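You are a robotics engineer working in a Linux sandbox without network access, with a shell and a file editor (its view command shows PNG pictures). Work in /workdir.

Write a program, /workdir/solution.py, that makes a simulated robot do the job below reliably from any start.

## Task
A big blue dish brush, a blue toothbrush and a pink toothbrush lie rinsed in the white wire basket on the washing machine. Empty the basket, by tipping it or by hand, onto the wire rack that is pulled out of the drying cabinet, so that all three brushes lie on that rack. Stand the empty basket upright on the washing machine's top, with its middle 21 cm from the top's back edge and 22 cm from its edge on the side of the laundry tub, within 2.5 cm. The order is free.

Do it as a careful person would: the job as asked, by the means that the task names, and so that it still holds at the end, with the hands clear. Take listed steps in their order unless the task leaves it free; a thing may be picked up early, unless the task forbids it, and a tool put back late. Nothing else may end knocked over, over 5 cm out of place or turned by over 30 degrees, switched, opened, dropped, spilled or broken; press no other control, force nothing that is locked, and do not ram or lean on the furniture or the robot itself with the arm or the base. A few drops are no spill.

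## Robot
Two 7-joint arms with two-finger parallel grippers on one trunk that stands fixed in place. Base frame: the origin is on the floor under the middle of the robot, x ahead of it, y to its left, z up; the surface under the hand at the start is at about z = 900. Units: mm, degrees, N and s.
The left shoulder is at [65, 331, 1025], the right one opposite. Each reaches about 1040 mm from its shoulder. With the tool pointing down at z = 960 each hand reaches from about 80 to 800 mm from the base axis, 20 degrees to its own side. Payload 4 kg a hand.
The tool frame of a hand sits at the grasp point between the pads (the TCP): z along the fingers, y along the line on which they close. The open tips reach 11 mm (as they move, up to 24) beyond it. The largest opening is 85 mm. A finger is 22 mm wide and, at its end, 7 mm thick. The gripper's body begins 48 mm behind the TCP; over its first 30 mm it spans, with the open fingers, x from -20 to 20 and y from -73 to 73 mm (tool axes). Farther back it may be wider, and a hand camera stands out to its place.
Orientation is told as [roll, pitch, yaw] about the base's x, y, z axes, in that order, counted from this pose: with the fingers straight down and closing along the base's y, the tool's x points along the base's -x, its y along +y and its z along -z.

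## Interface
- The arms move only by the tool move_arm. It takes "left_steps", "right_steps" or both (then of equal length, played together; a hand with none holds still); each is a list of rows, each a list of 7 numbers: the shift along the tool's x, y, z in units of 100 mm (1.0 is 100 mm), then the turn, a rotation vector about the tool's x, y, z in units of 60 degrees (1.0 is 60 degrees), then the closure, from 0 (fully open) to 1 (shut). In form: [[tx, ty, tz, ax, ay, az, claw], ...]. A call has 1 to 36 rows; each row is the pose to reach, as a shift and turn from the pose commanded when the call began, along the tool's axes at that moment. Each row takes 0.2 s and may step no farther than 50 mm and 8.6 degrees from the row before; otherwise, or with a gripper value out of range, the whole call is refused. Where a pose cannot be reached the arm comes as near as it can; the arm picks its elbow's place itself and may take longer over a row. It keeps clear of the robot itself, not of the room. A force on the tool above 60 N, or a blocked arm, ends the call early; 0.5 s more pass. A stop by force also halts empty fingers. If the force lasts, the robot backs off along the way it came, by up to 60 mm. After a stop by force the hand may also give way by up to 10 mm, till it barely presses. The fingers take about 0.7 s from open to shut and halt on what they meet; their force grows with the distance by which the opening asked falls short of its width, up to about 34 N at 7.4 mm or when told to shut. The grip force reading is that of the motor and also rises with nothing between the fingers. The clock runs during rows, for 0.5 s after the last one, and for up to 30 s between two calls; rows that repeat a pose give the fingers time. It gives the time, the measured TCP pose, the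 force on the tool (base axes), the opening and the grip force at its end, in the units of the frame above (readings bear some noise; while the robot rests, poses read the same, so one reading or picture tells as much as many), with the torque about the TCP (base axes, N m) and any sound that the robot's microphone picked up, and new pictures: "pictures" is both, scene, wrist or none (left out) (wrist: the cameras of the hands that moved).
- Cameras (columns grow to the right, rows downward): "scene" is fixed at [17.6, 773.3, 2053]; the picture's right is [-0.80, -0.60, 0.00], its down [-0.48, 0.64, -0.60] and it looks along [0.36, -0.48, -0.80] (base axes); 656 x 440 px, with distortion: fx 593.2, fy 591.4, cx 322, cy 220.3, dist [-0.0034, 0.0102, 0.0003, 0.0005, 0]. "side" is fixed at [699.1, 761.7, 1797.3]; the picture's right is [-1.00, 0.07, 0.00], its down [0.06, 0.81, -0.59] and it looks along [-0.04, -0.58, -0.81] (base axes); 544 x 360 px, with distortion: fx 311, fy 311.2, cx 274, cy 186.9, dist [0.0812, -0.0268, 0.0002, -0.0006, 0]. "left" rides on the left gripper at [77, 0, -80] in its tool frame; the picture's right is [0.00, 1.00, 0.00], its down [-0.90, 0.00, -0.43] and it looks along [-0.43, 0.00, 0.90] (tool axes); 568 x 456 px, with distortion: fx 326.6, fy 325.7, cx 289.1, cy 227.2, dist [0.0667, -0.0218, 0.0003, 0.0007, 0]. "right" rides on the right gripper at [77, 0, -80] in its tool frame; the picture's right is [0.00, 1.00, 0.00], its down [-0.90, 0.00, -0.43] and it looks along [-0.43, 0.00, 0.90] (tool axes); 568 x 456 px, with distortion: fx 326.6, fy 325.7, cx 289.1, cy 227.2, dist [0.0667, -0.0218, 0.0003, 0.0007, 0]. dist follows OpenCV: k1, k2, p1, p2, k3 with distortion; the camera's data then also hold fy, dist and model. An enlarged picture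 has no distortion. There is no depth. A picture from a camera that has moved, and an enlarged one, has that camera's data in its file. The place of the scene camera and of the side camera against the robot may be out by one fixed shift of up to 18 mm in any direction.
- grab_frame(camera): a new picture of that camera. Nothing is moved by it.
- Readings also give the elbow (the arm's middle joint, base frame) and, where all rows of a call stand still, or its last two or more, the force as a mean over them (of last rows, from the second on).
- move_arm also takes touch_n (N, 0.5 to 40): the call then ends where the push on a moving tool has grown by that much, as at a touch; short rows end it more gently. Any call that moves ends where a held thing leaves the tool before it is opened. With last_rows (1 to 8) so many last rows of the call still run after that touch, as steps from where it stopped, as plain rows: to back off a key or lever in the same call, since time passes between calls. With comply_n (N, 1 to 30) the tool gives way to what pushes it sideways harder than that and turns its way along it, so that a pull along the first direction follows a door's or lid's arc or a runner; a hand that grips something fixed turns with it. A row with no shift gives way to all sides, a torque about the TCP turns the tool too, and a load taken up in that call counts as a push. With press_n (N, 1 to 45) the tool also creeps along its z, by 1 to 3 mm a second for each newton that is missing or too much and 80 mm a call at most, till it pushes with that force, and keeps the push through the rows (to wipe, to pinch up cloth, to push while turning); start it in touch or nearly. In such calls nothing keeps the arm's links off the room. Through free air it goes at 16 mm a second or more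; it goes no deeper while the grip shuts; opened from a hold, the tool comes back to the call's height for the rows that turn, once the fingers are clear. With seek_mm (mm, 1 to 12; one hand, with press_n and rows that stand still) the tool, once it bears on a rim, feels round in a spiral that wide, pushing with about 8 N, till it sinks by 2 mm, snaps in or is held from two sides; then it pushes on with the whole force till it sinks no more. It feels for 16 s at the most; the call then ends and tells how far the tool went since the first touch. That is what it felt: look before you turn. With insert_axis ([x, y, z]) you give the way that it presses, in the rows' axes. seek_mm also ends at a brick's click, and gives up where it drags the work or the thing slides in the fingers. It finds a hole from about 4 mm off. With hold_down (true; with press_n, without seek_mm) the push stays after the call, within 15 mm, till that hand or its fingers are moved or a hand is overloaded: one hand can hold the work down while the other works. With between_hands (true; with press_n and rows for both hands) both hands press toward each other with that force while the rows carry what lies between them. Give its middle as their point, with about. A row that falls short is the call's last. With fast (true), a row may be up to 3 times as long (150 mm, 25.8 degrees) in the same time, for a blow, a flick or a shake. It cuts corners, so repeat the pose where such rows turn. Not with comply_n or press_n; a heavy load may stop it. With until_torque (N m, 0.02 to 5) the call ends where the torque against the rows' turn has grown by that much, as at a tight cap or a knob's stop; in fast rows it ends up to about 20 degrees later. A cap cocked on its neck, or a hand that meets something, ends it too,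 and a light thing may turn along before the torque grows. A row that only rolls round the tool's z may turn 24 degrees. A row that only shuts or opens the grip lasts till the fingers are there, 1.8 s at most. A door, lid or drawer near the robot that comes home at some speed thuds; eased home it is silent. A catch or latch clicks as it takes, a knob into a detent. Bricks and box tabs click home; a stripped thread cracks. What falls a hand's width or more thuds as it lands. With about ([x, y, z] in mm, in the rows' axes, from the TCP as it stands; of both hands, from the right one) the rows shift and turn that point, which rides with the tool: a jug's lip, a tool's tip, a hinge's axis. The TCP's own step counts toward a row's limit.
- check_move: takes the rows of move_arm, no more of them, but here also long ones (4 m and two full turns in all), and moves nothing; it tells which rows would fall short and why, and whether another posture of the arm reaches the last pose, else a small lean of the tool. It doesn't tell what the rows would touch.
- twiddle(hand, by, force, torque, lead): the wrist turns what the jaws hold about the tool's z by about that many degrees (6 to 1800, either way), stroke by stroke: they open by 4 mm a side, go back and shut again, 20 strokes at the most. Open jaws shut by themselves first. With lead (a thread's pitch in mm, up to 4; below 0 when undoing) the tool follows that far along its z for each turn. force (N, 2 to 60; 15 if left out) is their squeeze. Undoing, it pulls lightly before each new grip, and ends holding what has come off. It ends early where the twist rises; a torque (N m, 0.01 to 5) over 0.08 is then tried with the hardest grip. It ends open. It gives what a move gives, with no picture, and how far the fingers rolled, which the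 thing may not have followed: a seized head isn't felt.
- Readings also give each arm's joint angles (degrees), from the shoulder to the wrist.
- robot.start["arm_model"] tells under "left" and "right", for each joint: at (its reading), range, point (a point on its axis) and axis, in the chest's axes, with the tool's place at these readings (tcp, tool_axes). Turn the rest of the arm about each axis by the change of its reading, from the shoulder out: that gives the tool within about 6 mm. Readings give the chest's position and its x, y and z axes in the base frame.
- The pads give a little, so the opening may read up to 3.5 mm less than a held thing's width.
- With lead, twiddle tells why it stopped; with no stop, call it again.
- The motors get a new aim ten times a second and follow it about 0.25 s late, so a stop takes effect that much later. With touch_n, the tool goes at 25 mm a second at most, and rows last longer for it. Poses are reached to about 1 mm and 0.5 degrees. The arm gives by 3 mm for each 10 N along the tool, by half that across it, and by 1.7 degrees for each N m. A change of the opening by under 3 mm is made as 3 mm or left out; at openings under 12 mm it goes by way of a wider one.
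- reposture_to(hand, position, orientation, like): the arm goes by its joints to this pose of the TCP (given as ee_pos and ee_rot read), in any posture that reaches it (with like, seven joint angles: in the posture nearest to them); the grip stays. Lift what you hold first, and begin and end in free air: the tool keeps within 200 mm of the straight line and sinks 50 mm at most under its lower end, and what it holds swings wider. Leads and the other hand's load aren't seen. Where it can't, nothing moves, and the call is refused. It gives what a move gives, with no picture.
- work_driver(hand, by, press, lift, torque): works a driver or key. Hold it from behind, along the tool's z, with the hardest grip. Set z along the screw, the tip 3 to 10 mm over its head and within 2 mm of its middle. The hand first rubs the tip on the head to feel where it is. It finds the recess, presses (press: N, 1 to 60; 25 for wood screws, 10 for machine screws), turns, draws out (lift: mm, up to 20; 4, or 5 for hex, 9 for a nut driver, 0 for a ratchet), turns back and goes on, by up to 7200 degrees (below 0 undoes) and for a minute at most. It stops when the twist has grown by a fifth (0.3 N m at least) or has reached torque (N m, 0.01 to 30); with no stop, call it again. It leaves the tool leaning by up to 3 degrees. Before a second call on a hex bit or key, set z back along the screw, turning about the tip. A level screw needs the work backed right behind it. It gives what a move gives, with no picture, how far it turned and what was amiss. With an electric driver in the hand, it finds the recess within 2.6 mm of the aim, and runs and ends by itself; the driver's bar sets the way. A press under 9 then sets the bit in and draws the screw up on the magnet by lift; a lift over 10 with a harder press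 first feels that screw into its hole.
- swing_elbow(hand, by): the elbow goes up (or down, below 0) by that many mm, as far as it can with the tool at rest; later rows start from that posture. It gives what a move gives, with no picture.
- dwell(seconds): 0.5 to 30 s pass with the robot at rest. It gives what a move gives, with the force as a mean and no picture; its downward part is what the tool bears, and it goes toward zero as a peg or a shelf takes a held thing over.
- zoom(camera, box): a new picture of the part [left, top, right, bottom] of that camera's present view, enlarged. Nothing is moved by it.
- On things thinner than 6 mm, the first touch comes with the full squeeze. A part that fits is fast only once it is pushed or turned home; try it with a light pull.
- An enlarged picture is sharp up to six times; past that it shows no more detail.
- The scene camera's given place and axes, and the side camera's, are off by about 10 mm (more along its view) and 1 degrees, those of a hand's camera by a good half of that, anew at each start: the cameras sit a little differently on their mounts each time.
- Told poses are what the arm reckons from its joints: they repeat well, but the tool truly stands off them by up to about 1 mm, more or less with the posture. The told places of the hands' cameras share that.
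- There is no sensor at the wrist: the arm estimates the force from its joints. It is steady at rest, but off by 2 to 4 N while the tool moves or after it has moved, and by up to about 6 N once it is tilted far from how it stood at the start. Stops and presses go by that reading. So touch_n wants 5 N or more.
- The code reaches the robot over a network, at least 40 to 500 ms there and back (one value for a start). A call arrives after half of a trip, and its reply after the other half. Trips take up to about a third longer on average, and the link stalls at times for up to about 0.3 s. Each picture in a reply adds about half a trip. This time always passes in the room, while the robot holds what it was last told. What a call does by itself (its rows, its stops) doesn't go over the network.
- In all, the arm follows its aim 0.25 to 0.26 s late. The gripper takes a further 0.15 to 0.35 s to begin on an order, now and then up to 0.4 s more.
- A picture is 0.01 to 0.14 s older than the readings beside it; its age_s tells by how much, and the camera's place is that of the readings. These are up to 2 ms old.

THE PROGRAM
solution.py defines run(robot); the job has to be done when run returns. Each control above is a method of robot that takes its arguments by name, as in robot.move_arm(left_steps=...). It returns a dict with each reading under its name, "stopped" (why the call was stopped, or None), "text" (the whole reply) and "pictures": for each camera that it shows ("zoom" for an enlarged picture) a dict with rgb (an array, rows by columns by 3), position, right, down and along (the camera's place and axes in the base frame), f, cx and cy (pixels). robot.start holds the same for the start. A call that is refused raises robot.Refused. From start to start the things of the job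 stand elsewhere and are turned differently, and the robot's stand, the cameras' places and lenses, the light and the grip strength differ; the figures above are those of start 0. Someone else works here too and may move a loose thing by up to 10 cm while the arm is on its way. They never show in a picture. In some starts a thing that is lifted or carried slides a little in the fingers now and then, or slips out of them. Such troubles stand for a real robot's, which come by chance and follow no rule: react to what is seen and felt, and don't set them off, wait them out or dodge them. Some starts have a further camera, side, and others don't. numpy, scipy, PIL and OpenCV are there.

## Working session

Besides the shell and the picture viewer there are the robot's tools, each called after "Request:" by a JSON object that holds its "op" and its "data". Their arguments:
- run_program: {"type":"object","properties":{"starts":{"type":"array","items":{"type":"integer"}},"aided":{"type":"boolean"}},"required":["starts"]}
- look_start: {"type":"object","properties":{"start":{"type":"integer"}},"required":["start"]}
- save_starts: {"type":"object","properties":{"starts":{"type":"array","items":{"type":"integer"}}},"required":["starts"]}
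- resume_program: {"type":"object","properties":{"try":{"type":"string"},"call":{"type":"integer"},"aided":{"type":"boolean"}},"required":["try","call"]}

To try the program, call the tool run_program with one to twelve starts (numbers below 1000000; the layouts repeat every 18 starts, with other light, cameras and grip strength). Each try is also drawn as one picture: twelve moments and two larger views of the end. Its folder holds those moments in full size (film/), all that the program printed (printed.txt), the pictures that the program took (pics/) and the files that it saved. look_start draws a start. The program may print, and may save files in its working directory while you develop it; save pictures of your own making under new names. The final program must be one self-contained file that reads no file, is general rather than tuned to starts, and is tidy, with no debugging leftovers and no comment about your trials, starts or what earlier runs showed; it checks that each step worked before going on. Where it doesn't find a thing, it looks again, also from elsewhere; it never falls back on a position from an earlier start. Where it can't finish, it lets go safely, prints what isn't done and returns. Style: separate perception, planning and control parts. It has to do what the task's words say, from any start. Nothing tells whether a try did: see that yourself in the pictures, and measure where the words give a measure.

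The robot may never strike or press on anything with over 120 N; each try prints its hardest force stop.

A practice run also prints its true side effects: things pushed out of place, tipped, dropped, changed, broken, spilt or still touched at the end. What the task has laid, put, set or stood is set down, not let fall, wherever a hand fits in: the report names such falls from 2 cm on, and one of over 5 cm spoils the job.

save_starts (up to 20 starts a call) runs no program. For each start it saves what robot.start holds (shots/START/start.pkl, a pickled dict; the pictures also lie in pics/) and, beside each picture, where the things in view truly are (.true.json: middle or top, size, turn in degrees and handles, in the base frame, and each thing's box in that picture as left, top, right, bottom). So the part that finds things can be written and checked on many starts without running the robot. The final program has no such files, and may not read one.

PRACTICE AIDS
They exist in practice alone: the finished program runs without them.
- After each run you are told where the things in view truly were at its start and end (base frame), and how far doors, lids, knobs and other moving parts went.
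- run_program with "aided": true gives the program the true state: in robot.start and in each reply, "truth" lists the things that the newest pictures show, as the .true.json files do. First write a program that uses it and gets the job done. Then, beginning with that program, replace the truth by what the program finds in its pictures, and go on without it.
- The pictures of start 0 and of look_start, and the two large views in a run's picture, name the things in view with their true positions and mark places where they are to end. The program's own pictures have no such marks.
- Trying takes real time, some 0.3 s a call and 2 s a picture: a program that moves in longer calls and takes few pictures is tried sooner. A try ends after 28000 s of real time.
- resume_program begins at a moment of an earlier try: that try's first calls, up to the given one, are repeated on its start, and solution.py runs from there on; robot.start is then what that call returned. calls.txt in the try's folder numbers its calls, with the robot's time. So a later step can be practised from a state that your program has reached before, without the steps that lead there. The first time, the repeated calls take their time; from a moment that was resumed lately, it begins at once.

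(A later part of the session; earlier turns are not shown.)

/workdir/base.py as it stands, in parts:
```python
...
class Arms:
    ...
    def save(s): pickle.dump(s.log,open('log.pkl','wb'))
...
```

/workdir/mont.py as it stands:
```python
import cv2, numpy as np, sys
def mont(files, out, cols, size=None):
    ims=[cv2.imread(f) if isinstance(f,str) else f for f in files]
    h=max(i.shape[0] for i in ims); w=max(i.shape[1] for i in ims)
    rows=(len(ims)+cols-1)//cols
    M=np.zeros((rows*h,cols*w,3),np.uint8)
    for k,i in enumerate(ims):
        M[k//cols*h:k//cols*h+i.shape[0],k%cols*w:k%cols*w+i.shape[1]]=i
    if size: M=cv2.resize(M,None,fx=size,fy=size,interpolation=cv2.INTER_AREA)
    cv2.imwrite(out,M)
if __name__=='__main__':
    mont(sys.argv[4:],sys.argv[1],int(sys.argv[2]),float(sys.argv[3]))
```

Request:
{"op": "run_program", "data": {"starts": [0], "aided": true}}

```text
start 0: the program ran to its end; ended at 61 s after 46 calls; force stops 0; side effects: none; picture: runs/004_start0/film.png
truly, at the start (base frame, mm): dish brush middle [727.0, 396.0, 876.0], turned 0.0 degrees; top of the middle drying rack top [470.0, -285.0, 900.0], turned -90.0 degrees; toothbrush middle [697.0, 331.0, 864.0], turned 0.0 degrees; toothbrush middle [767.0, 356.0, 864.0], turned 0.0 degrees; freezer basket middle [727.0, 361.0, 935.0], turned -90.0 degrees; washing machine top top [825.0, 300.0, 850.0], turned -90.0 degrees; middle drying rack middle [470.0, -285.0, 896.0], slid to 360.0 (shut 0.0, open 360.0); washing machine start button middle [544.0, 45.0, 760.0], slid to -0.0 (shut 0.0, open 2.0); washing machine program dial middle [536.0, 305.0, 776.0], turned to 0.0 degrees (shut 0.0, open 315.0); washing machine power button middle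 [544.0, 150.0, 760.0], slid to -0.0 (shut 0.0, open 2.0)
truly, at the end (base frame, mm): dish brush middle [727.0, 396.0, 876.0], turned 0.0 degrees; top of the middle drying rack top [470.0, -285.0, 900.0], turned -90.0 degrees; toothbrush middle [697.0, 331.0, 864.0], turned 0.0 degrees; toothbrush middle [767.0, 356.0, 864.0], turned 0.0 degrees; freezer basket middle [727.0, 361.0, 935.0], turned -90.0 degrees; washing machine top top [825.0, 300.0, 850.0], turned -90.0 degrees; washing machine soap drawer middle [627.0, 485.0, 770.0], slid to 0.0 (shut 0.0, open 200.0); laundry tablet middle [957.0, 259.0, 1389.0], turned -78.0 degrees; washing machine program dial middle [536.0, 305.0, 776.0], turned to 0.0 degrees (shut 0.0, open 315.0); laundry tablet middle [949.0, 173.0, 1389.0], turned -85.0 degrees; folded hand towel middle [1020.0, 535.0, 1407.0], turned -90.0 degrees
truly, parts that move: middle drying rack slides from 0 (shut) to 360 (open) mm: 360 at the start, 360 to 360 on the way, 360 at the end; washing machine start button slides from 0 (shut) to 2 (open) mm: -0 at the start, -0 to -0 on the way, -0 at the end; washing machine program dial turns from 0 (shut) to 315 (open) degrees: 0 at the start, 0 to 0 on the way, 0 at the end; washing machine power button slides from 0 (shut) to 2 (open) mm: -0 at the start, -0 to -0 on the way, -0 at the end; washing machine soap drawer slides from 0 (shut) to 200 (open) mm: 0 at the start, 0 to 0 on the way, 0 at the end; drying cabinet door turns from 0 (shut) to 86 (open) degrees: 86 at the start, 86 to 86 on the way, 86 at the end
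640.  361. 1180.] -> [639.9, 361.4, 1180.0] [0.0, 25.0, 179.9] w 85.1 F [-0.8, -2.7, 2.4] T [0.2, -0.04, 0.27] q [-2.6, 19.1, 2.6, 63.9, -3.1, 72.1, 5.2] el [198.0, 342.0, 1422.0] None
left [ 640.  261. 1180.] -> [640.2, 260.5, 1180.3] [-25.0, 0.3, 90.3] w 85.1 F [0.0, -1.0, -0.9] T [0.08, -0.08, 0.21] q [0.2, 20.6, -13.8, 62.5, 10.2, 73.0, 76.7] el [206.2, 334.9, 1419.0] None
left [ 700.  361. 1180.] -> [700.7, 361.2, 1179.8] [0.1, 44.8, -179.9] w 85.1 F [0.2, -1.5, 0.6] T [0.16, -0.03, 0.07] q [-3.0, 15.2, 2.0, 80.5, -6.0, 39.7, 7.7] el [169.9, 340.9, 1431.1] None
left [ 700.  361. 1080.] -> [699.0, 361.3, 1080.7] [-0.2, 20.0, 179.9] w 85.1 F [-1.7, -0.1, 1.0] T [-0.2, -0.31, 0.2] q [-1.6, 31.4, 3.6, 60.8, -3.4, 67.9, 5.1] el [280.1, 341.0, 1383.8] None
left [ 420  250 1150] -> [420.2, 250.3, 1148.9] [-0.2, 0.2, -180.0] w 85.1 F [-0.9, -0.6, -0.2] T [0.11, -0.08, 0.06] q [12.1, 7.5, -0.4, 79.6, 0.3, 92.9, -12.5] el [114.0, 323.9, 1442.0] None
left [ 380 -100 1130] -> [380.0, -99.4, 1130.5] [0.0, 0.0, 134.9] w 85.1 F [-0.7, -1.1, 1.5] T [0.11, -0.12, 0.07] q [46.0, 33.7, -17.2, 45.8, 9.6, 101.5, -13.4] el [225.0, 166.9, 1375.9] None
left [ 380 -200 1130] -> [378.5, -183.6, 1130.7] [0.1, 0.6, 97.0] w 85.1 F [1.4, -2.6, 0.5] T [0.24, 0.08, 0.12] q [57.7, 50.0, -1.7, 12.6, 1.1, 116.9, 24.7] el [237.0, 60.1, 1295.0] None
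left [ 380 -200 1130] -> [380.1, -200.9, 1128.7] [-0.4, 19.9, 179.9] w 85.1 F [-1.0, 0.3, -0.1] T [-0.11, -0.19, 0.06] q [73.5, 39.6, 16.8, 37.9, 6.9, 94.2, -60.2] el [142.0, 73.0, 1348.0] None
left [ 380 -200 1050] -> [380.8, -199.8, 1050.2] [-0.3, -0.2, 44.7] w 85.1 F [-0.8, -1.3, 2.4] T [0.07, -0.09, 0.17] q [55.3, 47.5, -12.6, 34.1, 9.6, 98.7, 72.9] el [240.9, 78.9, 1309.9] None
left [ 380 -180 1130] -> [379.6, -179.1, 1130.1] [0.0, 20.1, 90.4] w 85.1 F [0.5, -4.0, 0.4] T [0.41, 0.0, 0.19] q [45.9, 29.1, -11.1, 56.4, -6.1, 78.4, 35.2] el [206.1, 187.9, 1392.9] None
left [ 420  250 1150] -> [420.5, 250.0, 1150.5] [0.1, -0.3, 179.8] w 85.1 F [-0.5, -0.5, -0.9] T [-0.06, -0.18, 0.08] q [22.5, 7.6, 12.3, 79.3, -1.7, 93.6, -10.1] el [114.1, 313.1, 1442.0] None
left [ 680  420 1150] -> [680.5, 419.7, 1150.6] [-0.5, 60.0, 179.4] w 85.1 F [0.2, -2.0, 0.7] T [0.09, -0.04, 0.28] q [-24.0, 11.3, -11.4, 104.0, -59.6, 11.6, 67.8] el [131.9, 368.0, 1438.1] None
left [ 680  420 1150] -> [679.8, 420.8, 1149.8] [-60.1, 0.0, 90.3] w 34.0 F [1.5, -2.4, 1.7] T [0.12, 0.16, 0.24] q [-42.2, 13.6, -34.0, 103.7, -32.8, 6.8, 133.5] el [126.1, 399.0, 1434.9] None
```

```bash
cd /workdir && python3 - <<'E'
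import pickle, cv2
from mont import mont
L=pickle.load(open('runs/004_start0/log.pkl','rb'))
for i,l in enumerate(L): print(i,l['tag'],l['cam'],l.get('zoom'),l['pic']['rgb'].shape,end='; ')
ims=[l['pic']['rgb'][:,:,::-1] for l in L]
mont([ims[i] for i in (0,3,8,9,12,13,14,15,18)],'v/a.png',3); mont([ims[i] for i in (4,5,6,7)],'v/b.png',2); mont([ims[i] for i in (16,17,23,24,25,26)],'v/c.png',3)
E
```

```text
0 b0 left None (456, 568, 3); 1  scene None (440, 656, 3); 2  side None (360, 544, 3); 3 b1 left None (456, 568, 3); 4 b1z left [0, 0, 284, 228] (453, 568, 3); 5 b1z left [284, 0, 568, 228] (453, 568, 3); 6 b1z left [0, 228, 284, 456] (453, 568, 3); 7 b1z left [284, 228, 568, 456] (453, 568, 3); 8 b2 left None (456, 568, 3); 9 b3 left None (456, 568, 3); 10 b4 left None (456, 568, 3); 11 b5 left None (456, 568, 3); 12 b6 left None (456, 568, 3); 13 b7 left None (456, 568, 3); 14 r0 left None (456, 568, 3); 15 r1 left None (456, 568, 3); 16  scene None (440, 656, 3); 17  side None (360, 544, 3); 18 r2 left None (456, 568, 3); 19 r3 left None (456, 568, 3); 20 r4 left None (456, 568, 3); 21  scene None (440, 656, 3); 22  side None (360, 544, 3); 23  side [200, 120, 400, 250] (358, 544, 3); 24  scene [60, 130, 300, 290] (444, 656, 3); 25  side [200, 120, 400, 250] (358, 544, 3); 26  scene [60, 130, 300, 290] (444, 656, 3); 
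```

View /workdir/v/a.png

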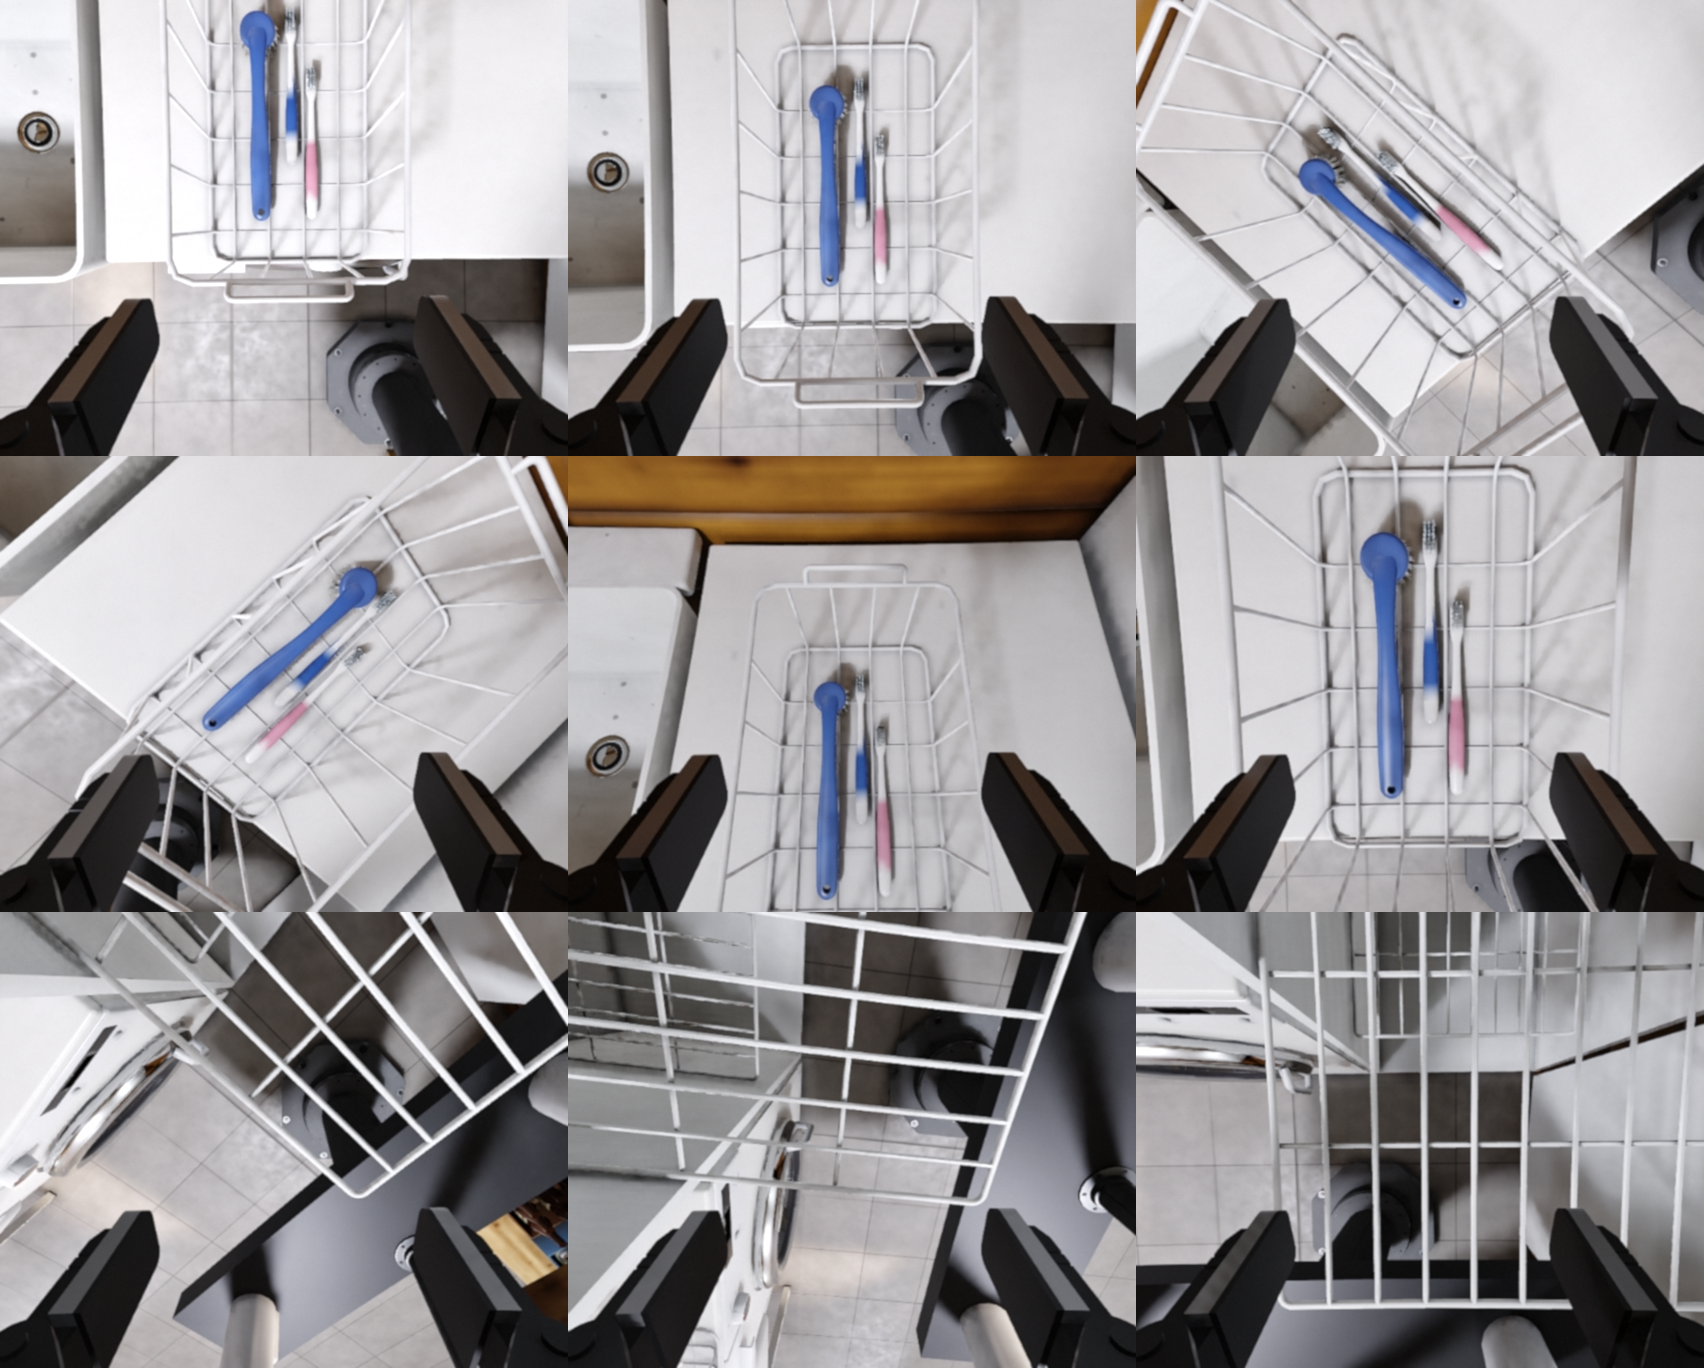

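View /workdir/v/c.png

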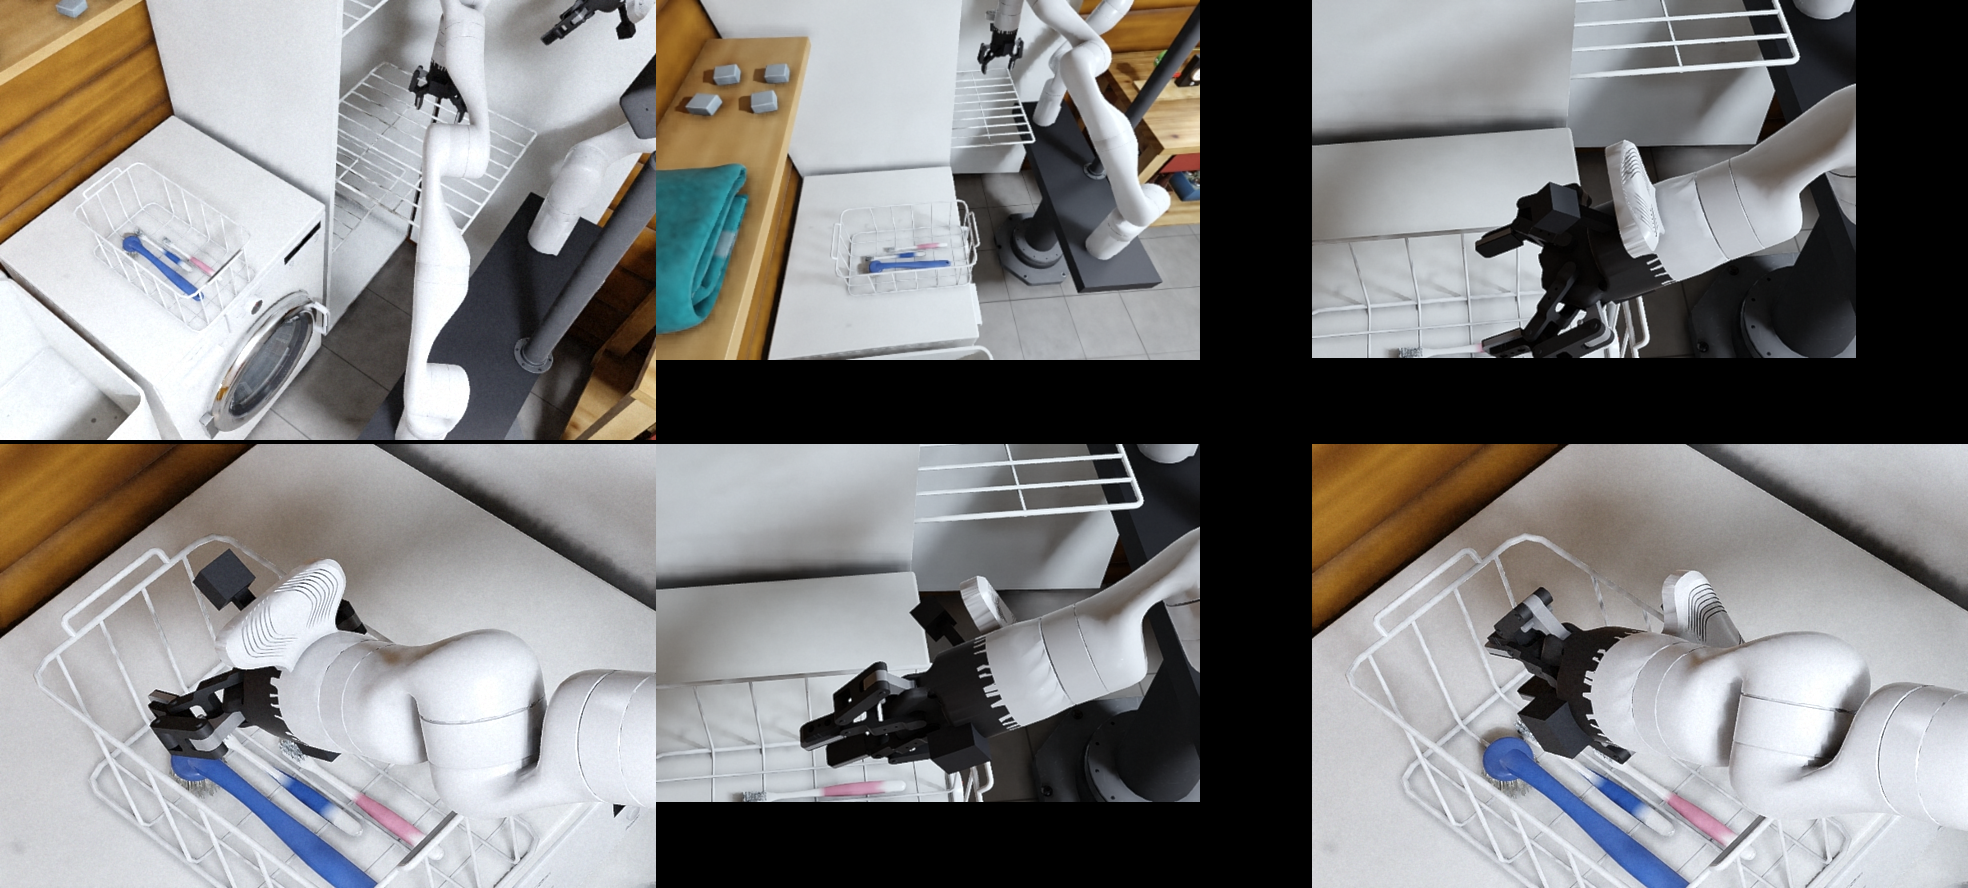

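View /workdir/v/b.png

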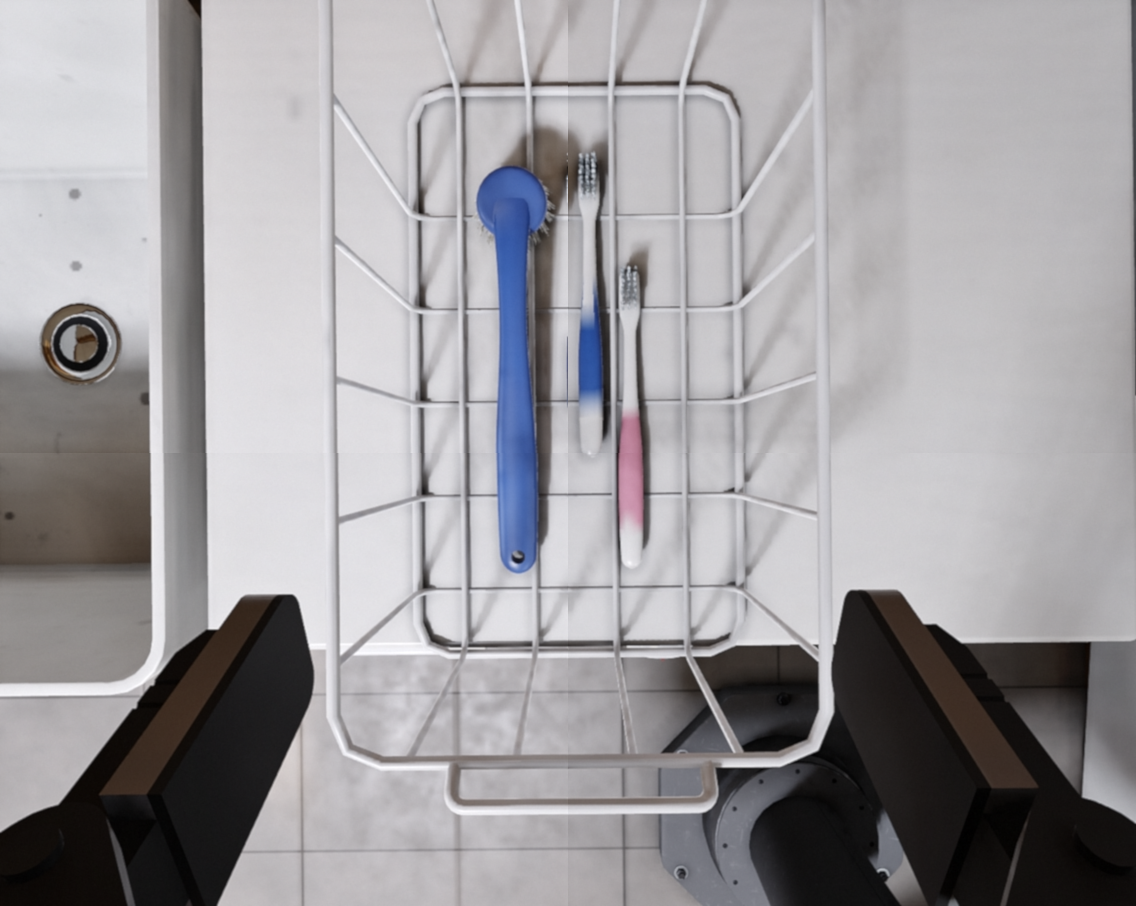

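```bash
cd /workdir && python3 - <<'E'
import pickle, cv2, numpy as np
from mont import mont
ims=[]
for s in range(18):
    d=pickle.load(open(f'shots/{s}/start.pkl','rb')); p=d['pictures']['left']
    print(s,p['rgb'].shape,p['f'],p['fy'],p['cx'],p['cy'],p['dist'],p['model'],d['pictures']['scene']['rgb'].shape,d['pictures']['scene']['f'])
    ims.append(p['rgb'][:,:,::-1])
mont(ims,'v/a.png',6,0.58)
E
```

```text
0 (456, 568, 3) 326.6 325.7 289.1 227.2 [ 0.0667 -0.0218  0.0003  0.0007  0.    ] radial (440, 656, 3) 593.2
1 (456, 568, 3) 326.6 325.7 289.1 227.2 [ 0.0667 -0.0218  0.0003  0.0007  0.    ] radial (440, 656, 3) 387.6
2 (456, 568, 3) 326.6 325.7 289.1 227.2 [ 0.0667 -0.0218  0.0003  0.0007  0.    ] radial (440, 656, 3) 495.2
3 (456, 568, 3) 326.6 325.7 289.1 227.2 [ 0.0667 -0.0218  0.0003  0.0007  0.    ] radial (440, 656, 3) 593.2
4 (456, 568, 3) 326.6 325.7 289.1 227.2 [ 0.0667 -0.0218  0.0003  0.0007  0.    ] radial (440, 656, 3) 368.8
5 (456, 568, 3) 326.6 325.7 289.1 227.2 [ 0.0667 -0.0218  0.0003  0.0007  0.    ] radial (440, 656, 3) 368.9
6 (456, 568, 3) 326.6 325.7 289.1 227.2 [ 0.0667 -0.0218  0.0003  0.0007  0.    ] radial (440, 656, 3) 391.9
7 (456, 568, 3) 326.6 325.7 289.1 227.2 [ 0.0667 -0.0218  0.0003  0.0007  0.    ] radial (440, 656, 3) 593.2
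8 (456, 568, 3) 326.6 325.7 289.1 227.2 [ 0.0667 -0.0218  0.0003  0.0007  0.    ] radial (440, 656, 3) 382.8
9 (456, 568, 3) 326.6 325.7 289.1 227.2 [ 0.0667 -0.0218  0.0003  0.0007  0.    ] radial (440, 656, 3) 370.8
10 (456, 568, 3) 326.6 325.7 289.1 227.2 [ 0.0667 -0.0218  0.0003  0.0007  0.    ] radial (440, 656, 3) 368.1
11 (456, 568, 3) 326.6 325.7 289.1 227.2 [ 0.0667 -0.0218  0.0003  0.0007  0.    ] radial (440, 656, 3) 394.7
12 (456, 568, 3) 326.6 325.7 289.1 227.2 [ 0.0667 -0.0218  0.0003  0.0007  0.    ] radial (440, 656, 3) 401.8
13 (456, 568, 3) 326.6 325.7 289.1 227.2 [ 0.0667 -0.0218  0.0003  0.0007  0.    ] radial (440, 656, 3) 411.0
14 (456, 568, 3) 326.6 325.7 289.1 227.2 [ 0.0667 -0.0218  0.0003  0.0007  0.    ] radial (440, 656, 3) 387.5
15 (456, 568, 3) 326.6 325.7 289.1 227.2 [ 0.0667 -0.0218  0.0003  0.0007  0.    ] radial (440, 656, 3) 396.5
16 (456, 568, 3) 326.6 325.7 289.1 227.2 [ 0.0667 -0.0218  0.0003  0.0007  0.    ] radial (440, 656, 3) 419.0
17 (456, 568, 3) 326.6 325.7 289.1 227.2 [ 0.0667 -0.0218  0.0003  0.0007  0.    ] radial (440, 656, 3) 385.1
```

View /workdir/v/a.png

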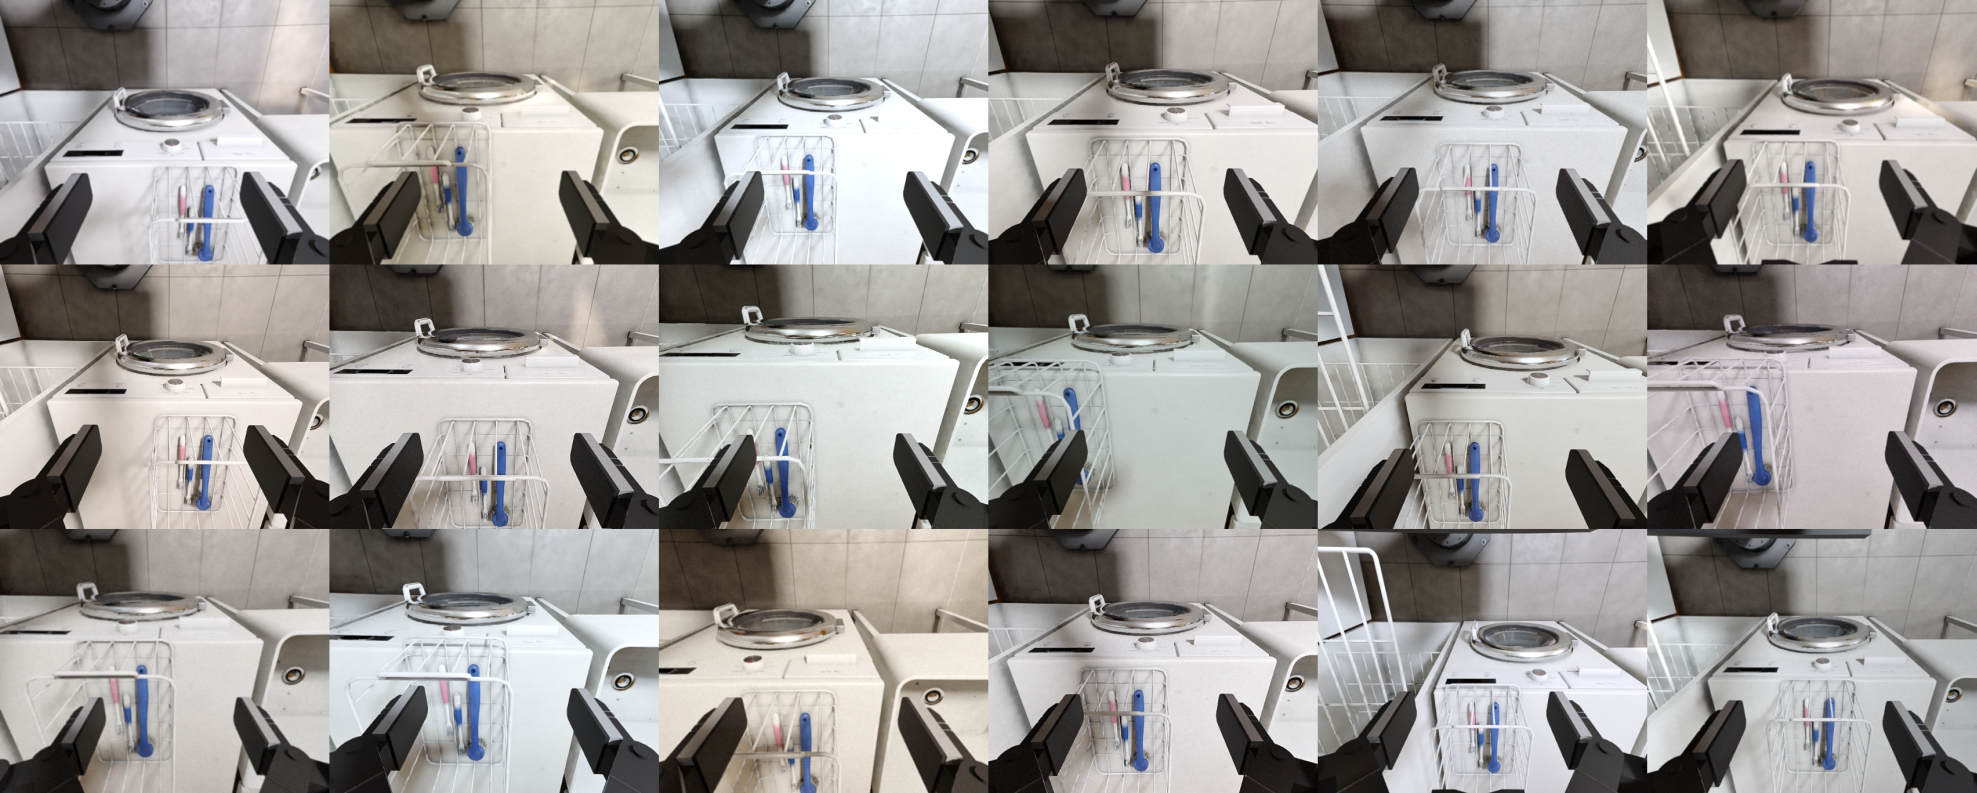

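```bash
cd /workdir && cat > cam.py <<'E'
import numpy as np, cv2
from scipy.spatial.transform import Rotation as Rot
class View:
    def __init__(s,pic):
        s.rgb=pic['rgb']; s.p0=np.array(pic['position'],float)
        A=np.array([pic['right'],pic['down'],pic['along']],float).T
        u,_,vt=np.linalg.svd(A); s.A0=u@vt
        s.f=np.array([pic['f'],pic.get('fy',pic['f'])]); s.c=np.array([pic['cx'],pic['cy']]); s.d=np.array(pic.get('dist',np.zeros(5)),float)
    def frame(s,m):
        return s.p0+s.A0@m[:3], s.A0@Rot.from_rotvec(m[3:],degrees=True).as_matrix()
    def proj(s,P,m=np.zeros(6)):
        p,A=s.frame(m); Q=(np.asarray(P,float)-p)@A; z=np.maximum(Q[...,2],1); x=Q[...,0]/z; y=Q[...,1]/z
        r=np.minimum(x*x+y*y,1.6); k1,k2,p1,p2,k3=s.d; g=1+k1*r+k2*r*r+k3*r**3
        return np.stack([x*g+2*p1*x*y+p2*(r+2*x*x),y*g+p1*(r+2*y*y)+2*p2*x*y],-1)*s.f+s.c, Q[...,2]
    def ray(s,uv,m=np.zeros(6)):
        p,A=s.frame(m); K=np.array([[s.f[0],0,s.c[0]],[0,s.f[1],s.c[1]],[0,0,1]])
        n=cv2.undistortPoints(np.asarray(uv,float).reshape(-1,1,2),K,s.d).reshape(-1,2)
        return p,np.c_[n,np.ones(len(n))]@A.T
    def plane(s,uv,z,m=np.zeros(6)):
        p,d=s.ray(uv,m); return p+d*((z-p[2])/d[:,2])[:,None]
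E
python3 - <<'E'
import pickle, numpy as np
from cam import *
np.set_printoptions(precision=1,suppress=True,linewidth=200)
L=pickle.load(open('runs/004_start0/log.pkl','rb'))
for i in (3,4,5,6,7): print({k:v for k,v in L[i]['pic'].items() if k!='rgb'})
V=View(L[3]['pic'])
b=np.array([727,361,0])
print(V.plane([[207,150],[370,150],[285,45],[285,326]],853)-b)
print(V.plane([[231,150],[266,150],[307,150],[342,150]],855)-b)
print(V.plane([[300,107],[300,155],[300,201],[300,247],[300,294]],853)-b)
print(V.plane([[165,200],[411,200],[285,381],[285,404],[228,395],[354,395]],1017)-b)
E
```

```text
{'position': array([ 676.5,  363.1, 1285.1]), 'right': array([-0., -1.,  0.]), 'down': array([-1.,  0.,  0.]), 'along': array([-0., -0., -1.]), 'f': 326.6, 'cx': 289.1, 'cy': 227.2, 'fy': 325.7, 'dist': array([ 0.1, -0. ,  0. ,  0. ,  0. ]), 'model': 'radial', 'age_s': 0.103}
{'position': array([ 676.2,  363.2, 1284.7]), 'right': array([-0., -1.,  0.]), 'down': array([-1.,  0.,  0.]), 'along': array([-0., -0., -1.]), 'f': 663.8, 'cx': 572.4, 'cy': 451.4, 'age_s': 0.089}
{'position': array([ 676. ,  363.2, 1285.2]), 'right': array([-0., -1.,  0.]), 'down': array([-1.,  0.,  0.]), 'along': array([-0., -0., -1.]), 'f': 663.8, 'cx': 15.7, 'cy': 451.4, 'age_s': 0.086}
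{'position': array([ 675.7,  363.2, 1285.3]), 'right': array([-0., -1.,  0.]), 'down': array([-1.,  0.,  0.]), 'along': array([-0., -0., -1.]), 'f': 664.5, 'cx': 572.9, 'cy': -1.5, 'age_s': 0.106}
{'position': array([ 675.7,  363.2, 1285.3]), 'right': array([-0., -1.,  0.]), 'down': array([-1.,  0.,  0.]), 'along': array([-0., -0., -1.]), 'f': 664.5, 'cx': 15.4, 'cy': -1.5, 'age_s': 0.082}
[[  50.1  108.7  853. ]
 [  49.6 -105.2  853. ]
 [ 185.4    6.   853. ]
 [-182.1    7.   853. ]]
[[ 49.8  77.  855. ]
 [ 49.8  31.3 855. ]
 [ 49.7 -22.5 855. ]
 [ 49.4 -68.3 855. ]]
[[ 106.2  -13.4  853. ]
 [  43.6  -13.4  853. ]
 [ -17.1  -13.3  853. ]
 [ -78.1  -13.1  853. ]
 [-140.2  -12.9  853. ]]
[[ -28.8  102.4 1017. ]
 [ -29.3  -97.6 1017. ]
 [-176.3    5.3 1017. ]
 [-194.5    5.3 1017. ]
 [-187.    51.3 1017. ]
 [-187.3  -50.4 1017. ]]
```

```bash
cd /workdir && cat > fitmodel.py <<'E'
import pickle, numpy as np, cv2
from cam import *
from scipy.optimize import least_squares
from scipy.ndimage import map_coordinates
from mont import mont
np.set_printoptions(precision=1,suppress=True,linewidth=200)
L=pickle.load(open('runs/004_start0/log.pkl','rb'))
# triangulate hand-picked points
pts={ # view: {name:(u,v)}
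}
def show(i,box,scale,name):
    im=L[i]['pic']['rgb'][box[1]:box[3],box[0]:box[2],::-1]
    return cv2.resize(im,None,fx=scale,fy=scale,interpolation=cv2.INTER_CUBIC)
def basket(p):
    a0,b0,z0,a1,b1,z1,zl,zc=p[:8]; ys=p[8:12]; xs=p[12:17]; k=p[17]; ah,bh,zh=p[18:21]
    S=[]
    for a,b,z,d in((a0,b0,z0,5),(a1,b1,z1,6)):
        for s in(1,-1):
            S.append(((-a+22,s*b,z),(a-22,s*b,z),d)); S.append(((s*a,-b+22,z),(s*a,b-22,z),d))
    for y in ys:
        S.append(((-a0+8,y,zl),(a0-8,y,zl),3))
        for s in(1,-1): S.append(((s*a0,y,zl+8),(s*a1,y*k,z1-5),3))
    for x in xs:
        S.append(((x,-b0+8,zc),(x,b0-8,zc),3))
        for s in(1,-1): S.append(((x,s*b0,zc+8),(x*k,s*b1,z1-5),3))
    for s in(1,-1): S.append(((s*ah,-bh,zh),(s*ah,bh,zh),5))
    return S
def rack(p):
    a,b,z,zc=p[:4]; ys=p[4:12]; xs=p[12:14]; S=[]
    for s in(1,-1):
        S.append(((-a+15,s*b,z),(a-15,s*b,z),6)); S.append(((s*a,-b+15,z),(s*a,b-15,z),6))
    for y in ys: S.append(((-a+5,y,z),(a-5,y,z),5))
    for x in xs: S.append(((x,-b+5,zc),(x,b-5,zc),5))
    return S
def samples(S,n):
    P=[];D=[];W=[]
    for (a,b,w),k in zip(S,n):
        a=np.array(a,float);b=np.array(b,float); t=(np.arange(k)+.5)/k
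        P.append(a+t[:,None]*(b-a)); D.append(np.tile((b-a)/np.linalg.norm(b-a),(k,1))); W+= [w]*k
    return np.vstack(P),np.vstack(D),np.array(W,float)
def search(V,P,D,W,m,reach):
    uv,z=V.proj(P,m); t=V.proj(P+D,m)[0]-uv; ln=np.linalg.norm(t,axis=1); t/=ln[:,None]; n=np.c_[-t[:,1],t[:,0]]
    w=W*V.f[0]/np.maximum(z,1); H,Wd=V.rgb.shape[:2]
    ok=(z>60)&(uv[:,0]>8)&(uv[:,0]<Wd-8)&(uv[:,1]>8)&(uv[:,1]<H-8)
    g=np.log(V.rgb.astype(np.float32).mean(2)+20); dark=cv2.dilate((V.rgb.min(2)<70).astype(np.uint8),np.ones((3,3)))
    o=np.arange(-reach,reach+.01,.25)
    def prof(off):
        acc=0
        for k in(-4,-2,0,2,4):
            q=uv[:,None]+n[:,None]*(o[None,:]+off[:,None])[...,None]+t[:,None]*k
            acc=acc+map_coordinates(g,[q[...,1],q[...,0]],order=1,mode='nearest')
        return acc/5
    e1=prof(-w/2+.8)-prof(-w/2-.8); e2=prof(w/2-.8)-prof(w/2+.8)
    r=np.sqrt(np.maximum(e1,0)*np.maximum(e2,0))+0.15*(abs(e1)+abs(e2))
    j=r.argmax(1); s=r.max(1)
    ok&=(s>0.02)&(j>0)&(j<len(o)-1)
    return ok,uv+n*o[j][:,None],n,s
if __name__=='__main__':
    pb=np.array([176,100,856,177,100,1014,857,854,-70,-24,24,70,-123,-61,0,61,123,1.0,193,40,1017.])
    pr=np.array([230,220,897,892,*np.linspace(-220,220,10)[1:-1],-77,77.])
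    cb=np.array([727,361,0.]); cr=np.array([470,-285,0.])
    VB=[View(L[i]['pic']) for i in (0,3,4,5,6,7,8,9,10,11,12,13)]; VR=[View(L[i]['pic']) for i in (14,15,18,19,20)]
    nb=[max(2,int(np.linalg.norm(np.subtract(a,b))/10)) for a,b,_ in basket(pb)]; nr=[max(2,int(np.linalg.norm(np.subtract(a,b))/10)) for a,b,_ in rack(pr)]
    x=np.r_[np.zeros(6),pb,pr]; x0=x.copy()
    def geo(x): return samples(basket(x[6:27]),nb),samples(rack(x[27:]),nr)
    for it,reach in enumerate((12,12,10,8,8,6,6,4,4,3,3,3)):
        B,R=geo(x); M=[]
        for V in VB: M.append((V,0,search(V,B[0]+cb,B[1],B[2],x[:6],reach*V.f[0]/326)))
        for V in VR: M.append((V,1,search(V,R[0]+cr,R[1],R[2],x[:6],reach)))
        def res(x):
            G=geo(x); out=[]
            for V,k,(ok,q,n,s) in M:
                uv=V.proj(G[k][0][ok]+(cb,cr)[k],x[:6])[0]; out.append(((uv-q[ok])*n[ok]).sum(1)*326/V.f[0])
            return np.concatenate(out+[(x-x0)*0.01])
        r=least_squares(res,x,loss='cauchy',f_scale=max(.7,reach/5),x_scale=np.r_[1,1,1,.2,.2,.2,np.ones(17),.01,np.ones(17)],max_nfev=15); x=r.x
        print(it,len(r.fun),np.median(abs(r.fun)).round(2),x[:6])
    print('basket',x[6:27],x[23].round(3)*100); print('rack',x[27:]); np.save('fit.npy',x)
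    ims=[]
    B,R=geo(x)
    for V,G,c in [(VB[i],B,cb) for i in(1,6,7,10)]+[(VR[i],R,cr) for i in(1,2)]:
        im=V.rgb[:,:,::-1].copy(); uv,z=V.proj(G[0]+c,x[:6])
        for p in uv[z>50]: cv2.circle(im,tuple(np.clip(p*16,-1e5,1e5).astype(int)),12,(0,0,255),-1,cv2.LINE_AA,4)
        ims.append(im)
    mont(ims,'v/a.png',3)
E
time python3 fitmodel.py
```

```text
0 5118 0.97 [ 2.6  0.5  6.   0.2 -0.1  0.4]
1 6539 0.74 [ 3.5  1.6  6.2  0.3 -0.2  0.4]
2 6691 0.67 [ 3.2  0.9  7.   0.2 -0.2  0.5]
3 6590 0.65 [ 3.3  0.9  7.   0.2 -0.2  0.5]
4 6584 0.59 [ 3.3  0.8  7.   0.2 -0.2  0.5]
5 6545 0.56 [ 3.3  0.9  6.9  0.2 -0.2  0.5]
6 6549 0.52 [ 3.3  0.9  7.   0.2 -0.2  0.5]
7 6424 0.53 [ 3.4  0.9  7.   0.2 -0.2  0.5]
8 6417 0.51 [ 3.4  0.9  7.1  0.2 -0.2  0.5]
9 6245 0.51 [ 3.3  0.9  7.   0.2 -0.2  0.5]
10 6247 0.51 [ 3.3  0.9  7.   0.2 -0.2  0.5]
11 6248 0.5 [ 3.2  0.9  7.   0.2 -0.2  0.5]
basket [ 180.5  100.   852.7  180.   100.4 1002.6  852.5  848.8  -64.5  -19.3   25.3   71.  -140.7  -80.7  -20.1   39.8   99.7    1.   193.1   40.2 1013.6] 99.7
rack [ 218.6  236.3  897.5  890.  -161.  -112.3  -63.   -12.9   36.9   86.7  136.6  186.4  -84.4   83. ]
real	1m14.245s
user	1m25.106s
sys	0m0.396s
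```

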